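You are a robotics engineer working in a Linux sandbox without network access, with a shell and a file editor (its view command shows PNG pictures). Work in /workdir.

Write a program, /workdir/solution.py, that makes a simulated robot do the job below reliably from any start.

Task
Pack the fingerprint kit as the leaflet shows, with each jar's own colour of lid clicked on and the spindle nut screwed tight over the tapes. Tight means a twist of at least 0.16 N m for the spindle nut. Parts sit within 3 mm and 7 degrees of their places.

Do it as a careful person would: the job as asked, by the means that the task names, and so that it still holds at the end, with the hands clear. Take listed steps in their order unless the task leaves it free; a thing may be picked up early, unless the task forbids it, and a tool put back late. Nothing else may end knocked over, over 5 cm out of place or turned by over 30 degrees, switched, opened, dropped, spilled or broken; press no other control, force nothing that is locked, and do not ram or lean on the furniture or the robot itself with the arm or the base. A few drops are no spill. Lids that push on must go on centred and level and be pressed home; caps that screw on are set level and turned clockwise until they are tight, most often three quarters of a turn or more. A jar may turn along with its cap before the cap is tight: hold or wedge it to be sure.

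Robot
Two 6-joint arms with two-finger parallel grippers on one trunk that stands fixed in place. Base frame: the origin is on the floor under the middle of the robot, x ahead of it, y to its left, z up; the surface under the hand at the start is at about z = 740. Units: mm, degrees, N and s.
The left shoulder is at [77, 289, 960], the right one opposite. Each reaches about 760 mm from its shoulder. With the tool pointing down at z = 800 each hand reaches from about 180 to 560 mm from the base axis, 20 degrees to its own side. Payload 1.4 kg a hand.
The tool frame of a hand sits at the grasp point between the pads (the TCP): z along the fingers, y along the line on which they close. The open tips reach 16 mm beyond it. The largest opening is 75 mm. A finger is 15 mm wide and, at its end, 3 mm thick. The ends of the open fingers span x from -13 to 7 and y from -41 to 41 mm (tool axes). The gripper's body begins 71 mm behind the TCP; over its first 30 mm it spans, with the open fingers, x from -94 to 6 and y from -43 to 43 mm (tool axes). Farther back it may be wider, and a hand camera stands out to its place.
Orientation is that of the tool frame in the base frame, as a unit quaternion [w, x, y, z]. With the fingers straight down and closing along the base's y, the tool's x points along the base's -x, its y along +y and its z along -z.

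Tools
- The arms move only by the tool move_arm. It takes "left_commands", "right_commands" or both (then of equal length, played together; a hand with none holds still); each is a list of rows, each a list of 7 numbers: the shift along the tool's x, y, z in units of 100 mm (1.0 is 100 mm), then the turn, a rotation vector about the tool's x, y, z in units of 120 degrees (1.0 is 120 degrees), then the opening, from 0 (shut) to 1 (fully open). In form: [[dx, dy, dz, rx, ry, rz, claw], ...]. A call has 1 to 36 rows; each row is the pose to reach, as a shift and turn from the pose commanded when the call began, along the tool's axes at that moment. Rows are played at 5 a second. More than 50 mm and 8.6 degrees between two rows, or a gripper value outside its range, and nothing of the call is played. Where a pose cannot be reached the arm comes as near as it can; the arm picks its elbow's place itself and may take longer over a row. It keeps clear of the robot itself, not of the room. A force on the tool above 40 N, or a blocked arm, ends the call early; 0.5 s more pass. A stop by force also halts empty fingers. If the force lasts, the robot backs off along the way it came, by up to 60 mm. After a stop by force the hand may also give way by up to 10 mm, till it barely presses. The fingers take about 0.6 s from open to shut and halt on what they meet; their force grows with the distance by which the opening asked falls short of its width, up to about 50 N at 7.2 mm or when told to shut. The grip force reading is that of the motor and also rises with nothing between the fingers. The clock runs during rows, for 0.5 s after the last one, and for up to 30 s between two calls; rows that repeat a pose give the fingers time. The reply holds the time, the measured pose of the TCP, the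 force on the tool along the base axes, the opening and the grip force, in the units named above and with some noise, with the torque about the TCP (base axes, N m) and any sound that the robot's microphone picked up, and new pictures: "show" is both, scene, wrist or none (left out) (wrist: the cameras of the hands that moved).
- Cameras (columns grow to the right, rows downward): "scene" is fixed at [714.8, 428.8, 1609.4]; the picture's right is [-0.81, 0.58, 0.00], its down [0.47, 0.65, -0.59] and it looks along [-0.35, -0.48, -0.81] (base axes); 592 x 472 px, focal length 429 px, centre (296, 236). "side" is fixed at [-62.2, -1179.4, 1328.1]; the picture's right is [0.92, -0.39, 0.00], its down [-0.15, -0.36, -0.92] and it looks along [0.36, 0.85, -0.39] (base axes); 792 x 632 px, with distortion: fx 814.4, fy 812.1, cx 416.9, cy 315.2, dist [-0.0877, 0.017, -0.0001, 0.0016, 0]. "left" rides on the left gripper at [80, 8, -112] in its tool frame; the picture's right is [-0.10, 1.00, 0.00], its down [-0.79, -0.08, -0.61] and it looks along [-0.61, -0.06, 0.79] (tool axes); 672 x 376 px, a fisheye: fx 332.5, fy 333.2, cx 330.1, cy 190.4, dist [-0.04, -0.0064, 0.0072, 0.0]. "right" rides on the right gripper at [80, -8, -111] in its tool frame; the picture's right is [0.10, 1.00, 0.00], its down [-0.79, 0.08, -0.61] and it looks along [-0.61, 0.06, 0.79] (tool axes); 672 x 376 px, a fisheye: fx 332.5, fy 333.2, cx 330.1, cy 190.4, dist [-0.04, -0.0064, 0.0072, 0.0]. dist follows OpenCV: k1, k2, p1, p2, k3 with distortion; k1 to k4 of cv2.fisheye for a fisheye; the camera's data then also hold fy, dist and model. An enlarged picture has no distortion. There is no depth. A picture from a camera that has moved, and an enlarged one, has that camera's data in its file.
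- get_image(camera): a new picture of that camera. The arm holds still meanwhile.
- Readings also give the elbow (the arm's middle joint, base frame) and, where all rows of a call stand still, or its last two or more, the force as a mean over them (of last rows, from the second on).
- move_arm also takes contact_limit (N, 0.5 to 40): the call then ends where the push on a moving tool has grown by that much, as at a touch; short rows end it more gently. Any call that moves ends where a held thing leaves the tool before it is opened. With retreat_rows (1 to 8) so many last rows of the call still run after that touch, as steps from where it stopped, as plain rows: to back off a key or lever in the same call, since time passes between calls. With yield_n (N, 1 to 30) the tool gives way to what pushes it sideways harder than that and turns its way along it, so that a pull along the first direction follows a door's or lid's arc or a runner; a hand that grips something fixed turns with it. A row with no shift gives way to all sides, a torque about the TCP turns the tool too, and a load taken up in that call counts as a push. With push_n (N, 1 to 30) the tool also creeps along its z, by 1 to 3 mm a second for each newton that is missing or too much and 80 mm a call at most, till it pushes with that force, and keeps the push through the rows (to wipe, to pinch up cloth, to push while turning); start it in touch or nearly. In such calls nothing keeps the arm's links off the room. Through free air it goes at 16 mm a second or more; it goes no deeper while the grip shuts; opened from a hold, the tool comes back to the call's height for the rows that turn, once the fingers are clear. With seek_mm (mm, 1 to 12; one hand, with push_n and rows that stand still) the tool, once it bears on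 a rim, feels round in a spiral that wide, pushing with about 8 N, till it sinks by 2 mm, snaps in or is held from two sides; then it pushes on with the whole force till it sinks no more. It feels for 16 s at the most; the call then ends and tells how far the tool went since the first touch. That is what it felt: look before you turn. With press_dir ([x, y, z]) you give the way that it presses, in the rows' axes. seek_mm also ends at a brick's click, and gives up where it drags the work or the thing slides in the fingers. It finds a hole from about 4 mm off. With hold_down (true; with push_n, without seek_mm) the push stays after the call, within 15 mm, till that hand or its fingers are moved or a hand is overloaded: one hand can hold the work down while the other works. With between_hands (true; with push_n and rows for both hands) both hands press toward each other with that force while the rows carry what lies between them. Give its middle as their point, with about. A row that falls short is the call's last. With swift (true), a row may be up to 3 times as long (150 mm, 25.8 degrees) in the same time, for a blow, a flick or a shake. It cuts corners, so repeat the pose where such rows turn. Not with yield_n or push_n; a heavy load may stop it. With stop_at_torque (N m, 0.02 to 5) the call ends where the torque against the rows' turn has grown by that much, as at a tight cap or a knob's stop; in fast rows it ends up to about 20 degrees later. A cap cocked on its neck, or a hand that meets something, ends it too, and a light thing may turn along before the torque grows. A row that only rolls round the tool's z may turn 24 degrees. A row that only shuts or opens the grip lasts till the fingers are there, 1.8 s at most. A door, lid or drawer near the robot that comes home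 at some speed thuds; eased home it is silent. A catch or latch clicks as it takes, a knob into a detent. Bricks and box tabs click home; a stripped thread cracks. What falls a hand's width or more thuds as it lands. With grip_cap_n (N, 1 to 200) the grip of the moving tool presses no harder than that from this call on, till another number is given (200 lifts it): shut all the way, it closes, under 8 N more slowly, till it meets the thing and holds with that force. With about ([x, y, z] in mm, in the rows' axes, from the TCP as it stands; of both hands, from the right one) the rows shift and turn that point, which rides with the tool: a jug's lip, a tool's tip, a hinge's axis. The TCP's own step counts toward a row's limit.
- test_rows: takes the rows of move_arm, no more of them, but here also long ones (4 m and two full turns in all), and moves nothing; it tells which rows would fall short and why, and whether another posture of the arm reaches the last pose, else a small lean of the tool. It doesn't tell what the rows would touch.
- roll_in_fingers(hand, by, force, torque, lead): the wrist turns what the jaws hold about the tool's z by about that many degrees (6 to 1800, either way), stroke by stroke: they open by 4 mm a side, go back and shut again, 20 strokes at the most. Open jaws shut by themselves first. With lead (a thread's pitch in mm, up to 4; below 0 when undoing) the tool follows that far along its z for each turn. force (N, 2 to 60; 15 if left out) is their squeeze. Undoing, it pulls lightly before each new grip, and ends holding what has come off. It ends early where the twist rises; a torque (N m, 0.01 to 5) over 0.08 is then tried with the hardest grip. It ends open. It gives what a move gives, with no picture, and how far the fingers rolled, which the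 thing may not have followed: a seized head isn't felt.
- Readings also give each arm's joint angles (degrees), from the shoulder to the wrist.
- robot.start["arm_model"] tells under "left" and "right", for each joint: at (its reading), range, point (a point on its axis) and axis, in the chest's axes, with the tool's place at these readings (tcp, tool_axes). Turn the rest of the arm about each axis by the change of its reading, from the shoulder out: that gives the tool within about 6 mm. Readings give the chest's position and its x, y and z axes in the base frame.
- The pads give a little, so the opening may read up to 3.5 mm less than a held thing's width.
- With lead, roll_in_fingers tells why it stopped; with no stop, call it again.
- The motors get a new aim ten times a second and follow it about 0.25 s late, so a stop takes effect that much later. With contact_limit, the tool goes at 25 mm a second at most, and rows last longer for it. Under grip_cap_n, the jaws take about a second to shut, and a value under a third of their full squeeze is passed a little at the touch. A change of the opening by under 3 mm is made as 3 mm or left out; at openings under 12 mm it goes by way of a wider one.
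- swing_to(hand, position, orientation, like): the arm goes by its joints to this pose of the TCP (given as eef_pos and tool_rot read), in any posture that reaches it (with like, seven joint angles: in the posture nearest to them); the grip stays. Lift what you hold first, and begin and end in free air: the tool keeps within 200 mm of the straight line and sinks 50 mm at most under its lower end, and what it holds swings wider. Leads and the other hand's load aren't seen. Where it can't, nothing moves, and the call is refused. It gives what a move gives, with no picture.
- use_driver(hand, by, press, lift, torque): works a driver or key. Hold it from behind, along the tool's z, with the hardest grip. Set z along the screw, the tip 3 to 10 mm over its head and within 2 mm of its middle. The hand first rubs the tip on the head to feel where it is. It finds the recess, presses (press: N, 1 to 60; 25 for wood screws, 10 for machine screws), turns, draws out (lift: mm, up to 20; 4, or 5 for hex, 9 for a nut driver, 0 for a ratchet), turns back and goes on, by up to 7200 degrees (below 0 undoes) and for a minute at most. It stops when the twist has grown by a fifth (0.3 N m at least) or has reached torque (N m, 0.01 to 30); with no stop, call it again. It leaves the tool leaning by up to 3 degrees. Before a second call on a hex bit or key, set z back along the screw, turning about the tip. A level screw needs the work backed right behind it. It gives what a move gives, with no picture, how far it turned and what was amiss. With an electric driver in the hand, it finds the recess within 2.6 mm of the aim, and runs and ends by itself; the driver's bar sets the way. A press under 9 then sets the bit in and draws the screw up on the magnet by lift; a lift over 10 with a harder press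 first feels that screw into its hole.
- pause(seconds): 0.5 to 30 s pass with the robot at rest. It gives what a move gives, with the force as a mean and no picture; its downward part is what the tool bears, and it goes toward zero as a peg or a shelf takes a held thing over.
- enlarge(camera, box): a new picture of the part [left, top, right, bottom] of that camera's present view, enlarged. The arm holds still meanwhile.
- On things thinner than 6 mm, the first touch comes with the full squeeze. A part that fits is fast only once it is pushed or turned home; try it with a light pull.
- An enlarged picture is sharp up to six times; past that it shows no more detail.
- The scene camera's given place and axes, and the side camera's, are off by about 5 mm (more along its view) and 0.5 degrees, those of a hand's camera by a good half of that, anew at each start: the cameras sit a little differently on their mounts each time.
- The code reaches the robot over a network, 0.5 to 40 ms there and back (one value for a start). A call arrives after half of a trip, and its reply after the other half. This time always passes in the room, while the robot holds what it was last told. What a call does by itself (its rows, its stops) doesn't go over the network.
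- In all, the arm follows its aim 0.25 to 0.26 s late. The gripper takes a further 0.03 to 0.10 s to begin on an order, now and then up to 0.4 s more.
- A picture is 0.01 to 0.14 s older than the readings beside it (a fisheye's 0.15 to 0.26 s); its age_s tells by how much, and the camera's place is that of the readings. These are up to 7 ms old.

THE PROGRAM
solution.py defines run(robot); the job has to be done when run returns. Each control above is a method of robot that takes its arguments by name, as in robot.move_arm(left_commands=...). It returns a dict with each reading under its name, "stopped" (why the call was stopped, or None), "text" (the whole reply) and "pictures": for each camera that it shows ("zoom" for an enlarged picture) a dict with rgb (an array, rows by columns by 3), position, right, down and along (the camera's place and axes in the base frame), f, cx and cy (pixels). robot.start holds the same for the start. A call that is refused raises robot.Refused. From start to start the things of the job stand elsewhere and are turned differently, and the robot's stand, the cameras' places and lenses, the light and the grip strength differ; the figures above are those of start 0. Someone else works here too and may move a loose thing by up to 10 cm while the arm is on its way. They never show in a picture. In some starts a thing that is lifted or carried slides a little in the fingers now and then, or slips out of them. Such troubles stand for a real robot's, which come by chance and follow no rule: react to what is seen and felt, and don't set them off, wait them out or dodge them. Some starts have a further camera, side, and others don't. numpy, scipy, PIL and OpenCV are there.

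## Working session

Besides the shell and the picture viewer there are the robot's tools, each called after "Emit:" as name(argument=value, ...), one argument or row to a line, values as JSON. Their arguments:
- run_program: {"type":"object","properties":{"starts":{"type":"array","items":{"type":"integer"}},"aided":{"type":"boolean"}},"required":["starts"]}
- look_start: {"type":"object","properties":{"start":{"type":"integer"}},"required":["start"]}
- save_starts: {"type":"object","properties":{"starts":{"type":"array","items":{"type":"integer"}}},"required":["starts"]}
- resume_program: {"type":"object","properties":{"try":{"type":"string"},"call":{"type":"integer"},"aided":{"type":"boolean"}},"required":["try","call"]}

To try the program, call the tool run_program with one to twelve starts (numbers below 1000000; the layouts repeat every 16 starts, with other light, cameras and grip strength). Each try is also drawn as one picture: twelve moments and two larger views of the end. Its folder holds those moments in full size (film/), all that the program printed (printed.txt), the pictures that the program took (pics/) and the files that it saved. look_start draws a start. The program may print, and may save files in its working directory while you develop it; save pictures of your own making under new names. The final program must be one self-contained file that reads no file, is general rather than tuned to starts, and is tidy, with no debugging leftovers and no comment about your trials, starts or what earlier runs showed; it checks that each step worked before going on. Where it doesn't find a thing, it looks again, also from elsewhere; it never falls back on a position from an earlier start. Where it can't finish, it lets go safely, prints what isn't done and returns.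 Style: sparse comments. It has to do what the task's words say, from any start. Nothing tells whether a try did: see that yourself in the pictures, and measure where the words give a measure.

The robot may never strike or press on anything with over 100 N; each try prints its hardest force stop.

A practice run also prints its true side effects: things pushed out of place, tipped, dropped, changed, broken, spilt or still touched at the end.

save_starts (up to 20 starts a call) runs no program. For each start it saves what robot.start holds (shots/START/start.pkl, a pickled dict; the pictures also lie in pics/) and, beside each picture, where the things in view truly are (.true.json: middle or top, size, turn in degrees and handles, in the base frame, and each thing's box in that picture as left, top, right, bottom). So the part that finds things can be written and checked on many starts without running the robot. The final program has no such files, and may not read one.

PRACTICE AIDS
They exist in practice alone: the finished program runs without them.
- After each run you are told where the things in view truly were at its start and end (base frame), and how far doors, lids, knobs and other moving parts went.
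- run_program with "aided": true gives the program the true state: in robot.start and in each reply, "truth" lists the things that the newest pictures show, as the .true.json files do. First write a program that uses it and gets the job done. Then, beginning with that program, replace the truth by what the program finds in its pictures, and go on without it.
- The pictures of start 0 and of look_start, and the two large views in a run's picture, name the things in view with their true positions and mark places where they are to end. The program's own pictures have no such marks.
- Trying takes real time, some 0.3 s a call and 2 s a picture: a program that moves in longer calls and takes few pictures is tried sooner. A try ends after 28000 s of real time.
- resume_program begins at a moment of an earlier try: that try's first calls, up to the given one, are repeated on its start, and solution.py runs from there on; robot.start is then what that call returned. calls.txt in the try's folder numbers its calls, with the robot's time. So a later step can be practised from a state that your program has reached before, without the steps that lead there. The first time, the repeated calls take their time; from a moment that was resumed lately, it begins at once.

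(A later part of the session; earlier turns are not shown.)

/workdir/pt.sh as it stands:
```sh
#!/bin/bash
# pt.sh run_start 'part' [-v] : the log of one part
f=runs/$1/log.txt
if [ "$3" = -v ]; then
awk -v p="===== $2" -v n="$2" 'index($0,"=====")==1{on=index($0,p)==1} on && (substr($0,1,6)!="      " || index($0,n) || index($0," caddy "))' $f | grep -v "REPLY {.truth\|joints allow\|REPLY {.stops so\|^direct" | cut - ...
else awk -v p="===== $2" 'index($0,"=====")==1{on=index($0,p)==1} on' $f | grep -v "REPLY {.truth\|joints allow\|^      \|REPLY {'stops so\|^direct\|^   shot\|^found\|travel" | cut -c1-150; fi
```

Emit:
run_program(
  starts=[177,178,179,180,181,182,183,184,185,186,187,189],
)

```text
start 177: the program ran to its end; ended at 1115 s after 621 calls; force stops 0; side effects: none; picture: runs/055_start177/film.png
truly, at the start (base frame, mm): kit caddy middle [486.0, 30.0, 788.0], turned -174.0 degrees; powder jar middle [376.0, 467.0, 763.0], turned 107.0 degrees; powder jar middle [467.0, 210.0, 763.0], turned 123.0 degrees; powder jar middle [324.0, 242.0, 763.0], turned -171.0 degrees; powder brush middle [546.0, 406.0, 813.0], turned -94.0 degrees; powder brush middle [539.0, 302.0, 813.0], turned -94.0 degrees; magnetic wand middle [542.0, 354.0, 797.0], turned -94.0 degrees; card pack middle [633.0, -242.0, 781.0], turned -86.0 degrees; card pack middle [636.0, -290.0, 781.0], turned -86.0 degrees; ink box middle [630.0, -194.0, 781.0], turned -86.0 degrees; ultraviolet torch middle [445.0, -322.0, 783.0], turned 72.0 degrees; brass loupe middle [473.0, -153.0, 762.0], turned -148.0 degrees; lifting tape roll middle [517.0, -280.0, 752.0], turned 11.0 degrees; lifting tape roll middle [295.0, -235.0, 752.0], turned 72.0 degrees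; jar lid middle [700.0, 295.0, 747.0], turned 161.0 degrees; jar lid middle [405.0, 326.0, 747.0], turned 49.0 degrees
truly, at the end (base frame, mm): kit caddy middle [485.0, 30.0, 788.0], turned -174.0 degrees; powder jar middle [606.0, 83.0, 775.0], turned 45.0 degrees; powder jar middle [541.0, 76.0, 775.0], turned 8.0 degrees; powder jar middle [476.0, 70.0, 775.0], turned 85.0 degrees; powder brush middle [586.0, -1.0, 819.0], turned -138.0 degrees; powder brush middle [629.0, 3.0, 819.0], turned -120.0 degrees; magnetic wand middle [545.0, -6.0, 803.0], turned -132.0 degrees; card pack middle [415.0, 64.0, 785.0], turned 7.0 degrees; card pack middle [377.0, 59.0, 785.0], turned 6.0 degrees; ink box middle [339.0, 55.0, 785.0], turned 6.0 degrees; ultraviolet torch middle [494.0, -11.0, 795.0], turned -103.0 degrees; brass loupe middle [438.0, -17.0, 774.0], turned -113.0 degrees; lifting tape roll middle [365.0, -22.0, 786.0], turned 18.0 degrees; lifting tape roll middle [365.0, -23.0, 810.0], turned 101.0 degrees; jar lid middle [606.0, 83.0, 796.0], turned 119.0 degrees; jar lid middle [541.0, 76.0, 796.0], turned 31.0 degrees
loupe: it is not where it was seen
The kit is packed.

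start 178: the program ran to its end; ended at 1040 s after 591 calls; force stops 0; side effects: none; picture: runs/055_start178/film.png
truly, at the start (base frame, mm): kit caddy middle [481.0, -86.0, 788.0], turned -87.0 degrees; powder jar middle [310.0, -34.0, 763.0], turned -91.0 degrees; powder jar middle [380.0, 157.0, 763.0], turned 69.0 degrees; powder jar middle [332.0, 50.0, 763.0], turned -22.0 degrees; powder brush middle [573.0, 254.0, 813.0], turned -109.0 degrees; powder brush middle [538.0, 156.0, 813.0], turned -109.0 degrees; magnetic wand middle [556.0, 205.0, 797.0], turned -109.0 degrees; card pack middle [551.0, -418.0, 781.0], turned -88.0 degrees; card pack middle [553.0, -466.0, 781.0], turned -88.0 degrees; ink box middle [550.0, -370.0, 781.0], turned -88.0 degrees; ultraviolet torch middle [547.0, -546.0, 783.0], turned -129.0 degrees; brass loupe middle [322.0, -279.0, 762.0], turned -85.0 degrees; lifting tape roll middle [661.0, -351.0, 752.0], turned 177.0 degrees; lifting tape roll middle [452.0, -401.0, 752.0], turned 12.0 degrees; jar lid middle [629.0, 52.0, 747.0], turned -69.0 degrees; jar lid middle [295.0, 241.0, 747.0], turned -149.0 degrees
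truly, at the end (base frame, mm): kit caddy middle [481.0, -86.0, 788.0], turned -87.0 degrees; powder jar middle [435.0, 36.0, 775.0], turned -9.0 degrees; powder jar middle [437.0, -28.0, 775.0], turned -48.0 degrees; powder jar middle [442.0, -93.0, 775.0], turned -24.0 degrees; powder brush middle [518.0, 14.0, 819.0], turned -158.0 degrees; powder brush middle [516.0, 56.0, 819.0], turned -121.0 degrees; magnetic wand middle [520.0, -27.0, 803.0], turned -86.0 degrees; card pack middle [445.0, -154.0, 785.0], turned -87.0 degrees; card pack middle [447.0, -192.0, 785.0], turned -87.0 degrees; ink box middle [448.0, -231.0, 785.0], turned -87.0 degrees; ultraviolet torch middle [522.0, -79.0, 795.0], turned -83.0 degrees; brass loupe middle [527.0, -137.0, 774.0], turned 9.0 degrees; lifting tape roll middle [528.0, -210.0, 786.0], turned -172.0 degrees; lifting tape roll middle [528.0, -210.0, 810.0], turned -21.0 degrees; jar lid middle [435.0, 36.0, 796.0], turned -78.0 degrees; jar lid middle [437.0, -28.0, 796.0], turned -152.0 degrees
The kit is packed.

start 179: the program ran to its end; ended at 1012 s after 549 calls; force stops 0; side effects: none; picture: runs/055_start179/film.png
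truly, at the start (base frame, mm): kit caddy middle [361.0, -88.0, 788.0], turned -88.0 degrees; powder jar middle [317.0, 145.0, 763.0], turned 95.0 degrees; powder jar middle [225.0, 144.0, 763.0], turned 168.0 degrees; powder jar middle [329.0, 274.0, 763.0], turned 127.0 degrees; powder brush middle [460.0, 253.0, 813.0], turned -92.0 degrees; powder brush middle [457.0, 149.0, 813.0], turned -92.0 degrees; magnetic wand middle [458.0, 201.0, 797.0], turned -92.0 degrees; card pack middle [348.0, -355.0, 781.0], turned -96.0 degrees; card pack middle [343.0, -403.0, 781.0], turned -96.0 degrees; ink box middle [353.0, -307.0, 781.0], turned -96.0 degrees; ultraviolet torch middle [470.0, -303.0, 783.0], turned -88.0 degrees; brass loupe middle [196.0, -23.0, 762.0], turned 154.0 degrees; lifting tape roll middle [522.0, -390.0, 752.0], turned -91.0 degrees; lifting tape roll middle [312.0, -502.0, 752.0], turned -42.0 degrees; jar lid middle [533.0, 164.0, 747.0], turned 110.0 degrees; jar lid middle [471.0, 365.0, 747.0], turned 15.0 degrees
truly, at the end (base frame, mm): kit caddy middle [361.0, -88.0, 788.0], turned -88.0 degrees; powder jar middle [316.0, 37.0, 775.0], turned 91.0 degrees; powder jar middle [319.0, -30.0, 775.0], turned 171.0 degrees; powder jar middle [322.0, -94.0, 775.0], turned 136.0 degrees; powder brush middle [398.0, 54.0, 819.0], turned -68.0 degrees; powder brush middle [400.0, 12.0, 819.0], turned -117.0 degrees; magnetic wand middle [401.0, -30.0, 803.0], turned 111.0 degrees; card pack middle [324.0, -154.0, 785.0], turned 92.0 degrees; card pack middle [326.0, -193.0, 785.0], turned 92.0 degrees; ink box middle [326.0, -231.0, 785.0], turned -88.0 degrees; ultraviolet torch middle [403.0, -80.0, 795.0], turned -50.0 degrees;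 brass loupe middle [405.0, -139.0, 774.0], turned -125.0 degrees; lifting tape roll middle [407.0, -211.0, 786.0], turned -77.0 degrees; lifting tape roll middle [406.0, -212.0, 810.0], turned 20.0 degrees; jar lid middle [316.0, 37.0, 796.0], turned -20.0 degrees; jar lid middle [319.0, -30.0, 796.0], turned -30.0 degrees
The kit is packed.

start 180: the program ran to its end; ended at 1090 s after 580 calls; force stops 0; side effects: none; picture: runs/055_start180/film.png
truly, at the start (base frame, mm): kit caddy middle [445.0, -44.0, 788.0], turned 98.0 degrees; powder jar middle [249.0, -54.0, 763.0], turned -11.0 degrees; powder jar middle [338.0, 281.0, 763.0], turned -1.0 degrees; powder jar middle [375.0, 360.0, 763.0], turned 139.0 degrees; powder brush middle [488.0, 291.0, 813.0], turned -97.0 degrees; powder brush middle [474.0, 188.0, 813.0], turned -97.0 degrees; magnetic wand middle [481.0, 240.0, 797.0], turned -97.0 degrees; card pack middle [474.0, -322.0, 781.0], turned -79.0 degrees; card pack middle [483.0, -369.0, 781.0], turned -79.0 degrees; ink box middle [465.0, -274.0, 781.0], turned -79.0 degrees; ultraviolet torch middle [321.0, -390.0, 783.0], turned 47.0 degrees; brass loupe middle [257.0, -428.0, 762.0], turned -51.0 degrees; lifting tape roll middle [274.0, -233.0, 752.0], turned 83.0 degrees; lifting tape roll middle [440.0, -457.0, 752.0], turned -123.0 degrees; jar lid middle [281.0, 24.0, 747.0], turned 48.0 degrees; jar lid middle [622.0, 404.0, 747.0], turned 101.0 degrees
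truly, at the end (base frame, mm): kit caddy middle [445.0, -44.0, 788.0], turned 98.0 degrees; powder jar middle [502.0, -163.0, 775.0], turned 33.0 degrees; powder jar middle [493.0, -99.0, 775.0], turned -46.0 degrees; powder jar middle [484.0, -34.0, 775.0], turned -27.0 degrees; powder brush middle [417.0, -148.0, 819.0], turned -148.0 degrees; powder brush middle [422.0, -189.0, 819.0], turned -136.0 degrees; magnetic wand middle [411.0, -106.0, 803.0], turned -167.0 degrees; card pack middle [476.0, 26.0, 785.0], turned -83.0 degrees; card pack middle [471.0, 65.0, 785.0], turned 98.0 degrees; ink box middle [465.0, 101.0, 785.0], turned 98.0 degrees; ultraviolet torch middle [405.0, -55.0, 795.0], turned 156.0 degrees; brass loupe middle [396.0, 1.0, 774.0], turned 106.0 degrees; lifting tape roll middle [390.0, 74.0, 786.0], turned 72.0 degrees; lifting tape roll middle [390.0, 74.0, 810.0], turned 78.0 degrees; jar lid middle [502.0, -163.0, 796.0], turned 0.0 degrees; jar lid middle [493.0, -99.0, 796.0], turned 49.0 degrees
The kit is packed.

start 181: the program ran to its end; ended at 1202 s after 704 calls; force stops 0; side effects: none; picture: runs/055_start181/film.png
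truly, at the start (base frame, mm): kit caddy middle [553.0, 1.0, 788.0], turned 90.0 degrees; powder jar middle [371.0, 307.0, 763.0], turned -6.0 degrees; powder jar middle [336.0, 464.0, 763.0], turned 40.0 degrees; powder jar middle [699.0, 342.0, 763.0], turned 39.0 degrees; powder brush middle [507.0, 330.0, 813.0], turned -121.0 degrees; powder brush middle [453.0, 242.0, 813.0], turned -121.0 degrees; magnetic wand middle [480.0, 286.0, 797.0], turned -121.0 degrees; card pack middle [523.0, -340.0, 781.0], turned -83.0 degrees; card pack middle [529.0, -387.0, 781.0], turned -83.0 degrees; ink box middle [517.0, -292.0, 781.0], turned -83.0 degrees; ultraviolet torch middle [598.0, -213.0, 783.0], turned 41.0 degrees; brass loupe middle [388.0, -370.0, 762.0], turned -27.0 degrees; lifting tape roll middle [351.0, -44.0, 752.0], turned -6.0 degrees; lifting tape roll middle [417.0, -258.0, 752.0], turned 94.0 degrees; jar lid middle [610.0, 356.0, 747.0], turned -153.0 degrees; jar lid middle [308.0, 236.0, 747.0], turned 135.0 degrees
truly, at the end (base frame, mm): kit caddy middle [553.0, 1.0, 788.0], turned 90.0 degrees; powder jar middle [593.0, -124.0, 775.0], turned -42.0 degrees; powder jar middle [593.0, -59.0, 775.0], turned -21.0 degrees; powder jar middle [594.0, 6.0, 775.0], turned 9.0 degrees; powder brush middle [511.0, -96.0, 819.0], turned -165.0 degrees; powder brush middle [510.0, -139.0, 819.0], turned -152.0 degrees; magnetic wand middle [510.0, -55.0, 803.0], turned -165.0 degrees; card pack middle [592.0, 67.0, 785.0], turned -90.0 degrees; card pack middle [592.0, 104.0, 785.0], turned -90.0 degrees; ink box middle [594.0, 144.0, 785.0], turned 90.0 degrees; ultraviolet torch middle [511.0, -4.0, 795.0], turned 59.0 degrees; brass loupe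 middle [510.0, 54.0, 774.0], turned 63.0 degrees; lifting tape roll middle [513.0, 127.0, 810.0], turned 20.0 degrees; lifting tape roll middle [514.0, 126.0, 786.0], turned 124.0 degrees; jar lid middle [593.0, -124.0, 796.0], turned -166.0 degrees; jar lid middle [593.0, -59.0, 796.0], turned 87.0 degrees
The kit is packed.

start 182: the program ran to its end; ended at 1270 s after 690 calls; force stops 0; side effects: none; picture: runs/055_start182/film.png
truly, at the start (base frame, mm): kit caddy middle [379.0, -19.0, 788.0], turned -86.0 degrees; powder jar middle [192.0, 162.0, 763.0], turned 1.0 degrees; powder jar middle [284.0, 269.0, 763.0], turned 175.0 degrees; powder jar middle [394.0, 439.0, 763.0], turned 25.0 degrees; powder brush middle [376.0, 334.0, 813.0], turned -94.0 degrees; powder brush middle [369.0, 230.0, 813.0], turned -94.0 degrees; magnetic wand middle [372.0, 282.0, 797.0], turned -94.0 degrees; card pack middle [467.0, -299.0, 781.0], turned -120.0 degrees; card pack middle [443.0, -341.0, 781.0], turned -120.0 degrees; ink box middle [492.0, -258.0, 781.0], turned -120.0 degrees; ultraviolet torch middle [306.0, -456.0, 783.0], turned 93.0 degrees; brass loupe middle [524.0, -111.0, 762.0], turned 70.0 degrees; lifting tape roll middle [229.0, -155.0, 752.0], turned -93.0 degrees; lifting tape roll middle [203.0, -259.0, 752.0], turned 31.0 degrees; jar lid middle [204.0, 299.0, 747.0], turned 15.0 degrees; jar lid middle [534.0, 183.0, 747.0], turned -10.0 degrees
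truly, at the end (base frame, mm): kit caddy middle [379.0, -19.0, 788.0], turned -86.0 degrees; powder jar middle [329.0, 103.0, 775.0], turned -97.0 degrees; powder jar middle [335.0, 38.0, 775.0], turned -164.0 degrees; powder jar middle [340.0, -28.0, 775.0], turned -108.0 degrees; powder brush middle [414.0, 81.0, 819.0], turned 150.0 degrees; powder brush middle [411.0, 123.0, 819.0], turned -115.0 degrees; magnetic wand middle [417.0, 40.0, 803.0], turned 167.0 degrees; card pack middle [345.0, -87.0, 785.0], turned -86.0 degrees; card pack middle [348.0, -125.0, 785.0], turned -85.0 degrees; ink box middle [349.0, -164.0, 785.0], turned -86.0 degrees; ultraviolet torch middle [422.0, -11.0, 795.0], turned 91.0 degrees; brass loupe middle [426.0, -70.0, 774.0], turned 134.0 degrees; lifting tape roll middle [429.0, -141.0, 786.0], turned -47.0 degrees; lifting tape roll middle [429.0, -141.0, 810.0], turned 18.0 degrees; jar lid middle [329.0, 103.0, 796.0], turned -34.0 degrees; jar lid middle [335.0, 38.0, 796.0], turned 53.0 degrees
black jar: it is not where it was seen
inner brush: it does not sit right
The kit is packed.

start 183: the program ran to its end; ended at 1073 s after 591 calls; force stops 0; side effects: none; picture: runs/055_start183/film.png
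truly, at the start (base frame, mm): kit caddy middle [375.0, -84.0, 788.0], turned 97.0 degrees; powder jar middle [631.0, 214.0, 763.0], turned 151.0 degrees; powder jar middle [571.0, 30.0, 763.0], turned 86.0 degrees; powder jar middle [357.0, 137.0, 763.0], turned 109.0 degrees; powder brush middle [446.0, 255.0, 813.0], turned -87.0 degrees; powder brush middle [452.0, 151.0, 813.0], turned -87.0 degrees; magnetic wand middle [449.0, 203.0, 797.0], turned -87.0 degrees; card pack middle [487.0, -380.0, 781.0], turned -110.0 degrees; card pack middle [471.0, -425.0, 781.0], turned -110.0 degrees; ink box middle [503.0, -334.0, 781.0], turned -110.0 degrees; ultraviolet torch middle [608.0, -523.0, 783.0], turned 38.0 degrees; brass loupe middle [430.0, -515.0, 762.0], turned 173.0 degrees; lifting tape roll middle [353.0, -359.0, 752.0], turned -94.0 degrees; lifting tape roll middle [255.0, -321.0, 752.0], turned 133.0 degrees; jar lid middle [252.0, 152.0, 747.0], turned -136.0 degrees; jar lid middle [312.0, 370.0, 747.0], turned 52.0 degrees
truly, at the end (base frame, mm): kit caddy middle [375.0, -84.0, 788.0], turned 97.0 degrees; powder jar middle [430.0, -204.0, 775.0], turned 121.0 degrees; powder jar middle [422.0, -140.0, 775.0], turned 63.0 degrees; powder jar middle [415.0, -76.0, 775.0], turned -4.0 degrees; powder brush middle [350.0, -229.0, 819.0], turned -142.0 degrees; powder brush middle [345.0, -187.0, 819.0], turned -130.0 degrees; magnetic wand middle [340.0, -145.0, 803.0], turned -136.0 degrees; card pack middle [407.0, -14.0, 785.0], turned -84.0 degrees; card pack middle [402.0, 23.0, 785.0], turned -84.0 degrees; ink box middle [398.0, 61.0, 785.0], turned -83.0 degrees; ultraviolet torch middle [333.0, -95.0, 795.0], turned 98.0 degrees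; brass loupe middle [327.0, -37.0, 774.0], turned -72.0 degrees; lifting tape roll middle [321.0, 34.0, 786.0], turned 21.0 degrees; lifting tape roll middle [321.0, 35.0, 810.0], turned -168.0 degrees; jar lid middle [430.0, -204.0, 796.0], turned -99.0 degrees; jar lid middle [422.0, -140.0, 796.0], turned -32.0 degrees
The kit is packed.

start 184: the program ran to its end; ended at 1107 s after 580 calls; force stops 0; side effects: none; picture: runs/055_start184/film.png
truly, at the start (base frame, mm): kit caddy middle [321.0, -46.0, 788.0], turned 112.0 degrees; powder jar middle [360.0, 482.0, 763.0], turned -57.0 degrees; powder jar middle [543.0, 358.0, 763.0], turned 111.0 degrees; powder jar middle [222.0, 236.0, 763.0], turned -94.0 degrees; powder brush middle [435.0, 313.0, 813.0], turned -109.0 degrees; powder brush middle [402.0, 215.0, 813.0], turned -109.0 degrees; magnetic wand middle [419.0, 264.0, 797.0], turned -109.0 degrees; card pack middle [501.0, -339.0, 781.0], turned -84.0 degrees; card pack middle [506.0, -386.0, 781.0], turned -84.0 degrees; ink box middle [496.0, -291.0, 781.0], turned -84.0 degrees; ultraviolet torch middle [404.0, -438.0, 783.0], turned -130.0 degrees; brass loupe middle [194.0, -323.0, 762.0], turned -170.0 degrees; lifting tape roll middle [525.0, -62.0, 752.0], turned -171.0 degrees; lifting tape roll middle [291.0, -375.0, 752.0], turned -163.0 degrees; jar lid middle [571.0, 187.0, 747.0], turned -119.0 degrees; jar lid middle [237.0, 309.0, 747.0], turned 154.0 degrees
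truly, at the end (base frame, mm): kit caddy middle [321.0, -46.0, 788.0], turned 112.0 degrees; powder jar middle [404.0, -147.0, 775.0], turned 99.0 degrees; powder jar middle [381.0, -86.0, 775.0], turned 61.0 degrees; powder jar middle [356.0, -25.0, 775.0], turned -56.0 degrees; powder brush middle [334.0, -191.0, 819.0], turned 125.0 degrees; powder brush middle [318.0, -152.0, 819.0], turned 40.0 degrees; magnetic wand middle [303.0, -114.0, 803.0], turned -73.0 degrees; card pack middle [334.0, 30.0, 785.0], turned 112.0 degrees; card pack middle [320.0, 66.0, 785.0], turned 111.0 degrees; ink box middle [305.0, 101.0, 785.0], turned 112.0 degrees; ultraviolet torch middle [285.0, -66.0, 795.0], turned -78.0 degrees; brass loupe middle [262.0, -12.0, 774.0], turned -160.0 degrees; lifting tape roll middle [237.0, 56.0, 810.0], turned -12.0 degrees; lifting tape roll middle [238.0, 56.0, 786.0], turned -117.0 degrees; jar lid middle [404.0, -147.0, 796.0], turned -157.0 degrees; jar lid middle [381.0, -86.0, 796.0], turned -64.0 degrees
The kit is packed.

start 185: the program ran to its end; ended at 1045 s after 587 calls; force stops 0; side effects: none; picture: runs/055_start185/film.png
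truly, at the start (base frame, mm): kit caddy middle [356.0, -18.0, 788.0], turned -90.0 degrees; powder jar middle [594.0, 66.0, 763.0], turned 18.0 degrees; powder jar middle [636.0, 437.0, 763.0], turned -166.0 degrees; powder jar middle [473.0, 401.0, 763.0], turned 89.0 degrees; powder brush middle [565.0, 318.0, 813.0], turned -83.0 degrees; powder brush middle [578.0, 215.0, 813.0], turned -83.0 degrees; magnetic wand middle [571.0, 266.0, 797.0], turned -83.0 degrees; card pack middle [555.0, -340.0, 781.0], turned -90.0 degrees; card pack middle [555.0, -388.0, 781.0], turned -90.0 degrees; ink box middle [555.0, -292.0, 781.0], turned -90.0 degrees; ultraviolet torch middle [404.0, -307.0, 783.0], turned 15.0 degrees; brass loupe middle [644.0, -230.0, 762.0], turned -74.0 degrees; lifting tape roll middle [341.0, -446.0, 752.0], turned 156.0 degrees; lifting tape roll middle [545.0, -172.0, 752.0], turned 99.0 degrees; jar lid middle [293.0, 252.0, 747.0], turned 33.0 degrees; jar lid middle [417.0, 212.0, 747.0], turned -21.0 degrees
truly, at the end (base frame, mm): kit caddy middle [356.0, -19.0, 788.0], turned -90.0 degrees; powder jar middle [316.0, 107.0, 775.0], turned 5.0 degrees; powder jar middle [317.0, 41.0, 775.0], turned 141.0 degrees; powder jar middle [316.0, -24.0, 775.0], turned 45.0 degrees; powder brush middle [398.0, 122.0, 819.0], turned -102.0 degrees; powder brush middle [399.0, 79.0, 819.0], turned -80.0 degrees; magnetic wand middle [398.0, 38.0, 803.0], turned -79.0 degrees; card pack middle [315.0, -84.0, 785.0], turned -90.0 degrees; card pack middle [316.0, -122.0, 785.0], turned -91.0 degrees; ink box middle [315.0, -161.0, 785.0], turned -90.0 degrees; ultraviolet torch middle [398.0, -14.0, 795.0], turned 128.0 degrees; brass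 loupe middle [398.0, -71.0, 774.0], turned -69.0 degrees; lifting tape roll middle [396.0, -144.0, 786.0], turned -150.0 degrees; lifting tape roll middle [397.0, -144.0, 810.0], turned 4.0 degrees; jar lid middle [316.0, 107.0, 796.0], turned 9.0 degrees; jar lid middle [317.0, 41.0, 796.0], turned -45.0 degrees
The kit is packed.

start 186: the program ran to its end; ended at 1082 s after 588 calls; force stops 0; side effects: none; picture: runs/055_start186/film.png
truly, at the start (base frame, mm): kit caddy middle [421.0, 106.0, 788.0], turned -173.0 degrees; powder jar middle [296.0, 258.0, 763.0], turned -179.0 degrees; powder jar middle [334.0, 367.0, 763.0], turned -168.0 degrees; powder jar middle [259.0, 370.0, 763.0], turned -109.0 degrees; powder brush middle [462.0, 388.0, 813.0], turned -93.0 degrees; powder brush middle [457.0, 284.0, 813.0], turned -93.0 degrees; magnetic wand middle [460.0, 336.0, 797.0], turned -93.0 degrees; card pack middle [510.0, -179.0, 781.0], turned -92.0 degrees; card pack middle [508.0, -227.0, 781.0], turned -92.0 degrees; ink box middle [512.0, -131.0, 781.0], turned -92.0 degrees; ultraviolet torch middle [434.0, -36.0, 783.0], turned 19.0 degrees; brass loupe middle [383.0, -230.0, 762.0], turned -169.0 degrees; lifting tape roll middle [249.0, -180.0, 752.0], turned 114.0 degrees; lifting tape roll middle [267.0, -335.0, 752.0], turned -148.0 degrees; jar lid middle [301.0, 460.0, 747.0], turned -142.0 degrees; jar lid middle [550.0, 291.0, 747.0], turned -90.0 degrees
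truly, at the end (base frame, mm): kit caddy middle [421.0, 106.0, 788.0], turned -173.0 degrees; powder jar middle [540.0, 162.0, 775.0], turned -76.0 degrees; powder jar middle [476.0, 153.0, 775.0], turned 180.0 degrees; powder jar middle [409.0, 145.0, 775.0], turned -139.0 degrees; powder brush middle [523.0, 77.0, 819.0], turned -125.0 degrees; powder brush middle [565.0, 82.0, 819.0], turned -107.0 degrees; magnetic wand middle [482.0, 71.0, 803.0], turned 117.0 degrees; card pack middle [350.0, 136.0, 785.0], turned -173.0 degrees; card pack middle [313.0, 133.0, 785.0], turned -173.0 degrees; ink box middle [275.0, 127.0, 785.0], turned -173.0 degrees; ultraviolet torch middle [432.0, 65.0, 795.0], turned -22.0 degrees; brass loupe middle [374.0, 58.0, 774.0], turned -174.0 degrees; lifting tape roll middle [301.0, 50.0, 786.0], turned 79.0 degrees; lifting tape roll middle [302.0, 51.0, 810.0], turned -57.0 degrees; jar lid middle [540.0, 162.0, 796.0], turned 160.0 degrees; jar lid middle [476.0, 153.0, 796.0], turned 175.0 degrees
The kit is packed.

start 187: the program ran to its end; ended at 1054 s after 552 calls; force stops 0; side effects: none; picture: runs/055_start187/film.png
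truly, at the start (base frame, mm): kit caddy middle [374.0, 42.0, 788.0], turned 92.0 degrees; powder jar middle [245.0, 130.0, 763.0], turned -97.0 degrees; powder jar middle [541.0, 229.0, 763.0], turned 156.0 degrees; powder jar middle [266.0, 411.0, 763.0], turned 127.0 degrees; powder brush middle [389.0, 413.0, 813.0], turned -109.0 degrees; powder brush middle [355.0, 315.0, 813.0], turned -109.0 degrees; magnetic wand middle [372.0, 364.0, 797.0], turned -109.0 degrees; card pack middle [449.0, -326.0, 781.0], turned -90.0 degrees; card pack middle [449.0, -374.0, 781.0], turned -90.0 degrees; ink box middle [449.0, -278.0, 781.0], turned -90.0 degrees; ultraviolet torch middle [545.0, -303.0, 783.0], turned -146.0 degrees; brass loupe middle [355.0, -410.0, 762.0], turned -128.0 degrees; lifting tape roll middle [300.0, -248.0, 752.0], turned -79.0 degrees; lifting tape roll middle [233.0, -371.0, 752.0], turned -24.0 degrees; jar lid middle [261.0, 335.0, 747.0], turned -148.0 degrees; jar lid middle [349.0, 515.0, 747.0], turned -97.0 degrees
truly, at the end (base frame, mm): kit caddy middle [374.0, 42.0, 788.0], turned 92.0 degrees; powder jar middle [419.0, -83.0, 775.0], turned -137.0 degrees; powder jar middle [417.0, -17.0, 775.0], turned 99.0 degrees; powder jar middle [413.0, 48.0, 775.0], turned 58.0 degrees; powder brush middle [336.0, -59.0, 819.0], turned -99.0 degrees; powder brush middle [338.0, -101.0, 819.0], turned -58.0 degrees; magnetic wand middle [334.0, -16.0, 803.0], turned -106.0 degrees; card pack middle [411.0, 109.0, 785.0], turned -87.0 degrees; card pack middle [409.0, 148.0, 785.0], turned 92.0 degrees; ink box middle [409.0, 185.0, 785.0], turned -88.0 degrees; ultraviolet torch middle [332.0, 35.0, 795.0], turned 0.0 degrees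; brass loupe middle [330.0, 93.0, 774.0], turned -13.0 degrees; lifting tape roll middle [330.0, 166.0, 786.0], turned -53.0 degrees; lifting tape roll middle [330.0, 165.0, 810.0], turned -148.0 degrees; jar lid middle [419.0, -83.0, 796.0], turned -170.0 degrees; jar lid middle [417.0, -17.0, 796.0], turned -167.0 degrees
The kit is packed.

start 189: the program ran to its end; ended at 1623 s after 976 calls; force stops 2, the hardest at 44 N; side effects: none; picture: runs/055_start189/film.png
truly, at the start (base frame, mm): kit caddy middle [529.0, 61.0, 788.0], turned -98.0 degrees; powder jar middle [453.0, 286.0, 763.0], turned -136.0 degrees; powder jar middle [367.0, 243.0, 763.0], turned -78.0 degrees; powder jar middle [372.0, 357.0, 763.0], turned 43.0 degrees; powder brush middle [560.0, 398.0, 813.0], turned -91.0 degrees; powder brush middle [558.0, 294.0, 813.0], turned -91.0 degrees; magnetic wand middle [559.0, 346.0, 797.0], turned -91.0 degrees; card pack middle [543.0, -245.0, 781.0], turned -89.0 degrees; card pack middle [544.0, -293.0, 781.0], turned -89.0 degrees; ink box middle [542.0, -197.0, 781.0], turned -89.0 degrees; ultraviolet torch middle [393.0, -382.0, 783.0], turned -175.0 degrees; brass loupe middle [388.0, -206.0, 762.0], turned 69.0 degrees; lifting tape roll middle [367.0, -85.0, 752.0], turned 120.0 degrees; lifting tape roll middle [343.0, -315.0, 752.0], turned 63.0 degrees; jar lid middle [729.0, 478.0, 747.0], turned 79.0 degrees; jar lid middle [477.0, 446.0, 747.0], turned -119.0 degrees
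truly, at the end (base frame, mm): kit caddy middle [529.0, 61.0, 788.0], turned -98.0 degrees; powder jar middle [505.0, 190.0, 775.0], turned 180.0 degrees; powder jar middle [497.0, 127.0, 775.0], turned 4.0 degrees; powder jar middle [490.0, 61.0, 775.0], turned 120.0 degrees; powder brush middle [589.0, 194.0, 819.0], turned -110.0 degrees; powder brush middle [584.0, 153.0, 819.0], turned -111.0 degrees; magnetic wand middle [578.0, 111.0, 803.0], turned -99.0 degrees; card pack middle [480.0, 0.0, 785.0], turned -98.0 degrees; card pack middle [476.0, -36.0, 785.0], turned 83.0 degrees; ink box middle [471.0, -75.0, 785.0], turned 82.0 degrees; ultraviolet torch middle [571.0, 59.0, 795.0], turned -132.0 degrees; brass loupe middle [563.0, 4.0, 774.0], turned 121.0 degrees; lifting tape roll middle [553.0, -68.0, 810.0], turned 105.0 degrees; lifting tape roll middle [553.0, -69.0, 786.0], turned 73.0 degrees; jar lid middle [506.0, 190.0, 797.0], turned 55.0 degrees; jar lid middle [497.0, 127.0, 796.0], turned -162.0 degrees
ink box: it is not where it was seen
spindle nut: it does not screw down tight
spindle nut: it does not screw down tight
inner brush: the way there is blocked
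inner brush: the way there is blocked
The kit is packed.
```

```bash
cd /workdir; python3 st.py 055; ./pt.sh 055_start189 'spindle nut' | grep -v "^    lower" | cut -c1-130 | head -150
```

```text
## 055_start177
   black lid: L42/19 RIM snap
   spindle nut: R-5/6 <the torque grew by the amo> strokes left 5.00 192.00 <the torque grew by the amo>*2
   loupe: R5/5 F(it is not where it was s) R5/6
## 055_start178
   white lid: L10/13 RIM snap
   red lid: R35/17 RIM snap
   spindle nut: R10/7 <the torque grew by the amo> strokes right 10.00 192.00 <the torque grew by the amo>*2
## 055_start179
   spindle nut: R35/11 strokes right -0.00 192.00 <the torque grew by the amo>*2
## 055_start180
   spindle nut: R15/9 strokes left -5.00 192.00 <the torque grew by the amo>*2
## 055_start181
   white lid: R31/16 RIM snap
   red lid: L38/19 RIM snap
   ink box: R-15/32e> L30/20
   spindle nut: R50/19 seek strokes left 20.00 144.00 <the torque grew by the amo>*2
## 055_start182
   black jar: L-10/11 F(it is not where it was s) L-5/11
   white lid: L-10/12 RIM snap
   spindle nut: R-5/6 <the torque grew by the amo> strokes right -0.00 192.00 <the torque grew by the amo>*2
   inner brush: L-10/2 F(it does not sit right) L-0/2
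## 055_start183
   white lid: L30/16 RIM snap
   red lid: L36/17 RIM snap
   spindle nut: R-0/6 <the torque grew by the amo> strokes right -0.00 192.00 <the torque grew by the amo>*2
## 055_start184
   spindle nut: R-5/6 <the torque grew by the amo> strokes right -5.00 192.00 <the torque grew by the amo>*2
   outer brush: L-25/14 RIM
## 055_start185
   spindle nut: R25/9 <the torque grew by the amo> strokes right -0.00 192.00 <the torque grew by the amo>*2
   outer brush: L20/6 RIM ns
## 055_start186
   red lid: L-15/13 RIM*2 snap
   white cards: R25/9e RIM
   spindle nut: L-5/7 strokes right -0.00 192.00 <the torque grew by the amo>*2
## 055_start187
   spindle nut: R-25/11 strokes left -5.00 192.00 <the torque grew by the amo>*2
## 055_start189
   black lid: L51/25 RIM*2 <the force on the tool pass>*2
   white lid: L10/12 RIM snap
   red lid: L41/20 RIM snap
   ink box: R10/8e*2 F(it is not where it was s) R20/17
   spindle nut: L43/59 strokes right 46.25 120.00 <the torque grew by the amo>*4 F(it does not screw down t) strokes right 38.75 108.00 <the torque grew by the amo>*4 F(it does not screw down t) strokes left 56.25 96.00 <the torque grew by the amo>*2
   inner brush: L-30/13 F(the way there is blocked)*2 L30/14
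===== spindle nut 145.30
plan spindle nut 58.98 left Grip(width=36, tips=9, heading=None) pitch 43.75 heading -12.00 site None q [18.55 79.22 33.75 24.42 9
    DOUBT spindle nut left share [0.9] [0.9] merit 12.84 20.15 [ 0.6   3.38 -0.39  0.01  0.06  0.01]
    DOUBT spindle nut left share [0.8] [0.83] merit -2.16 16.84 [-0.03 -2.62 -0.11  0.    0.01 -0.  ]
  off [-0.95  0.25 -0.65  0.21 -0.21 -0.13]
  gripped 34.30
  in hand [-1.35  0.45 -0.95  0.2   0.26  0.05] 34.30
  bring -37.80 [36.42 53.97 63.86 19.05 89.   -1.43]
  align [ 1.08 -0.91 40.58] 0.20 +- [0.51 0.23 0.22 0.16 0.16 0.71] force [-9.1  7.3 -1.7] cams 1
  watched [ 0.92 -1.03 40.72] 0.17
  align [-2.33  1.78 25.49] 0.15 +- [0.43 0.14 0.17 0.13 0.15 0.71] force [-1.3  0.   3.2] cams 1
  watched [-2.35  1.74 25.53] 0.15
  crept 7 13.75 [ 0.18 -0.41  5.37] force 6.10
  first stroke 35
  seated spindle nut [0.06 0.09 5.82] 0.16 caddy [529.84  60.83 774.07]
strokes 29.37 right pitch 46.25 heading 83.85 120.00
  gripped 34.70
  stroke [-0.12 -0.05  5.94] head -35.72 T [-0.1   0.17  0.14] w 34.70 
    DOUBT caddy right share [0.93] [0.92] merit 17.15 19.36 [ 0.46 -1.46 -1.46 -0.02 -0.13  0.33]
  gripped 34.70
  stroke [-0.12 -0.01  5.68] head -34.98 T [-0.09  0.13  0.11] w 35.00 
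    DOUBT caddy right share [0.86] [0.89] merit -3.18 15.53 [ 1.48 -3.24 -2.46 -0.16 -0.46  0.37]
  gripped 34.70
  stroke [-0.12  0.02  5.34] head -35.54 T [-0.14  0.09  0.1 ] w 34.70 
  gripped 34.70
  stroke [-0.12  0.02  5.03] head -35.16 T [-0.13  0.13  0.11] w 34.30 
    DOUBT caddy right share [0.91] [0.94] merit 3.32 20.13 [ 1.55 -3.29 -1.97 -0.21 -0.4   0.34]
  gripped 34.70
  stroke [-0.13  0.02  4.76] head -35.78 T [-0.08  0.08  0.1 ] w 34.30 
    DOUBT caddy right share [0.87] [0.87] merit 9.01 15.75 [ 1.02 -2.45 -1.48 -0.23 -0.18  0.34]
  gripped 34.70
  stroke [-0.14  0.02  4.48] head -35.37 T [-0.1   0.19  0.11] w 34.70 
    DOUBT caddy right share [0.9] [0.89] merit 4.77 16.86 [ 1.6  -2.96 -1.96 -0.24 -0.33  0.34]
  gripped 34.70
  stroke [-0.15  0.03  4.17] head -35.16 T [-0.05  0.11  0.12] w 34.70 
    DOUBT caddy right share [0.9] [0.91] merit 5.52 18.32 [ 1.38 -2.91 -2.07 -0.25 -0.32  0.36]
  gripped 34.70
  stroke [-0.15  0.02  3.85] head -35.24 T [-0.07  0.13  0.1 ] w 34.70 
    DOUBT caddy right share [0.83] [0.84] merit 6.69 17.23 [ 1.24 -2.72 -1.43 -0.14 -0.18  0.35]
  gripped 34.70
  stroke [-0.15  0.03  3.61] head -35.24 T [-0.07  0.11  0.12] w 34.70 
    DOUBT caddy right share [0.82] [0.89] merit 6.88 17.33 [ 0.66 -2.93 -1.68 -0.11 -0.33  0.29]
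  gripped 34.30
  stroke [-0.16  0.03  3.19] head -35.31 T [-0.08  0.08  0.11] w 34.30 
    DOUBT caddy right share [0.91] [0.92] merit 12.17 18.89 [ 0.9  -2.38 -0.96 -0.2  -0.13  0.29]
  gripped 34.30
  stroke [-0.16  0.04  2.91] head -35.41 T [-0.13  0.11  0.08] w 34.30 
    DOUBT caddy right share [0.9] [0.9] merit 11.46 18.65 [ 1.12 -2.72 -1.54 -0.33 -0.23  0.25]
  gripped 34.30
  stroke [-0.17  0.03  2.64] head -35.19 T [-0.06  0.15  0.07] w 34.70 
    DOUBT caddy right share [0.85] [0.85] merit 11.19 15.59 [ 1.46 -1.79 -1.42 -0.22 -0.15  0.2 ]
  gripped 34.70
  stroke [-0.17  0.04  2.32] head -35.49 T [-0.08  0.12  0.07] w 34.70 
    DOUBT caddy right share [0.95] [0.83] merit 0.03 15.53 [ 2.01 -3.63 -2.39 -0.36 -0.39  0.33]
  gripped 34.70
  stroke [-0.17  0.04  1.99] head -35.35 T [-0.12  0.12  0.07] w 35.00 
  gripped 34.70
  stroke [-0.17  0.04  1.7 ] head -35.69 T [-0.04  0.11  0.11] w 34.70 
  gripped 34.30
  stroke [-0.17  0.04  1.34] head -35.35 T [-0.11  0.08  0.1 ] w 34.30 
    DOUBT caddy right share [0.98] [0.98] merit 13.07 23.01 [ 1.25 -2.56 -1.94 -0.16 -0.36  0.28]
  gripped 34.30
  stroke [-0.18  0.04  1.09] head -34.95 T [-0.18  0.28  0.11] w 34.30 
    DOUBT caddy right share [0.98] [1.] merit 14.74 25.16 [ 1.17 -2.77 -1.47 -0.31 -0.26  0.22]
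  gripped 34.00
  stroke [-0.18  0.04  0.78] head -35.51 T [0.12 0.1  0.09] w 33.70 
  gripped 34.30
    REPLY {'stopped': 'stopped in row 19 (right hand): the torque grew by the amount asked; the commanded pose is now the measured
  stroke [-0.17  0.03  0.4 ] head 40.37 T [ 0.03 -0.03 -0.05] w 34.30 
    DOUBT spindle nut right share [0.39] [0.81] merit -7.99 14.53 [-0.7   0.5   2.97  0.28 -0.01  0.  ]
    DOUBT spindle nut right+scene+side share [0.43 0.   0.88] [0.81 0.   0.9 ] merit 17.07 30.72 [-0.75  0.53  2.96  0.28 -0.01  0
  gripped 34.30
    REPLY {'stopped': 'stopped in row 4 (right hand): the torque grew by the amount asked; the commanded pose is now the measured 
  stroke [-2.63  0.19  2.98] head 70.82 T [ 0.01  0.14 -0.4 ] w 34.30 
    DOUBT spindle nut right share [0.58] [0.82] merit 0.33 15.26 [ 1.2  -1.69 -0.13 -0.14 -0.18 -0.  ]
  gripped 34.70
    REPLY {'stopped': 'stopped in row 4 (right hand): the torque grew by the amount asked; the commanded pose is now the measured 
  stroke [-2.5   0.15  2.84] head 68.45 T [ 0.06  0.04 -0.2 ] w 34.30 
  gripped 34.70
    REPLY {'stopped': 'stopped in row 4 (right hand): the torque grew by the amount asked; the commanded pose is now the measured 
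  stroke [-2.46  0.13  3.08] head 68.09 T [ 0.02 -0.06 -0.22] w 34.30 
FAILURE spindle nut it does not screw down tight 
gone []
strokes 34.06 right pitch 38.75 heading 71.84 108.00
    DOUBT caddy right share [0.9] [0.92] merit 17.29 19.14 [ 0.16  2.31  0.39  0.01  0.16 -0.36]
    DOUBT spindle nut right share [0.27] [0.76] merit -9.46 11.41 [ 4.27 -4.11 -0.09 -0.04  0.01 -0.  ]
    DOUBT caddy right share [0.96] [0.98] merit 16.99 24.32 [-0.47 -2.04  0.24 -0.08  0.03  0.33]
    DOUBT spindle nut right share [0.28] [0.67] merit -8.47 6.82 [ 4.8  -4.77 -0.16 -0.05  0.05 -0.01]
  gripped 34.30
    REPLY {'stopped': 'stopped in row 4 (right hand): the torque grew by the amount asked; the commanded pose is now the measured 
  stroke [-2.46  0.1   2.79] head 66.03 T [-0.04 -0.02 -0.22] w 34.30 
  gripped 34.30
    REPLY {'stopped': 'stopped in row 3 (right hand): the torque grew by the amount asked; the commanded pose is now the measured 
  stroke [-2.47  0.09  3.43] head 63.76 T [ 0.06  0.03 -0.24] w 34.70 
    DOUBT spindle nut right share [0.4] [0.87] merit -7.54 18.06 [ 1.81  0.9   1.21 -0.07 -0.1  -0.  ]
  gripped 34.30
    REPLY {'stopped': 'stopped in row 4 (right hand): the torque grew by the amount asked; the commanded pose is now the measured 
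  stroke [-2.49  0.09  3.01] head 64.05 T [ 0.03  0.07 -0.26] w 34.70 
    DOUBT spindle nut right share [0.84] [0.87] merit 14.75 18.65 [ 0.66 -1.46  1.06 -0.35  0.1  -0.  ]
  gripped 34.30
    REPLY {'stopped': 'stopped in row 4 (right hand): the torque grew by the amount asked; the commanded pose is now the measured 
  stroke [-2.58  0.08  3.34] head 62.69 T [ 0.07  0.12 -0.24] w 34.70 
FAILURE spindle nut it does not screw down tight 
gone []
strokes 36.74 left pitch 56.25 heading 11.85 96.00
    DOUBT spindle nut left share [0.07] [0.46] merit -16.59 -3.69 [-2.51 -9.44 -0.02 -0.03  0.03  0.  ]
    DOUBT caddy left share [0.82] [0.84] merit 11.75 14.62 [ 1.23 -0.83 -0.82 -0.21 -0.13 -0.2 ]
    DOUBT spindle nut left share [0.22] [0.54] merit -9.31 -2.91 [ -4.73 -16.66   0.02   0.01   0.01  -0.01]
  gripped 34.30
    REPLY {'stopped': 'stopped in row 4 (left hand): the torque grew by the amount asked; the commanded pose is now the measured o
  stroke [-2.64  0.06  3.19] head 2.12 T [ 0.05  0.01 -0.14] w 34.70 
    DOUBT spindle nut left share [0.22] [0.85] merit -8.39 17.29 [ 2.3  -1.12 -2.99 -0.98 -0.45 -0.  ]
    DOUBT spindle nut left+scene+side share [0.24 0.   0.78] [0.88 0.   0.7 ] merit 10.09 29.10 [ 2.3  -1.13 -3.   -1.   -0.45 -0.
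  gripped 34.30
    REPLY {'stopped': 'stopped in row 3 (left hand): the torque grew by the amount asked; the commanded pose is now the measured o
  stroke [-0.01 -0.21  0.1 ] head 12.59 T [-0.27 -0.19 -0.34] w 34.00 
```

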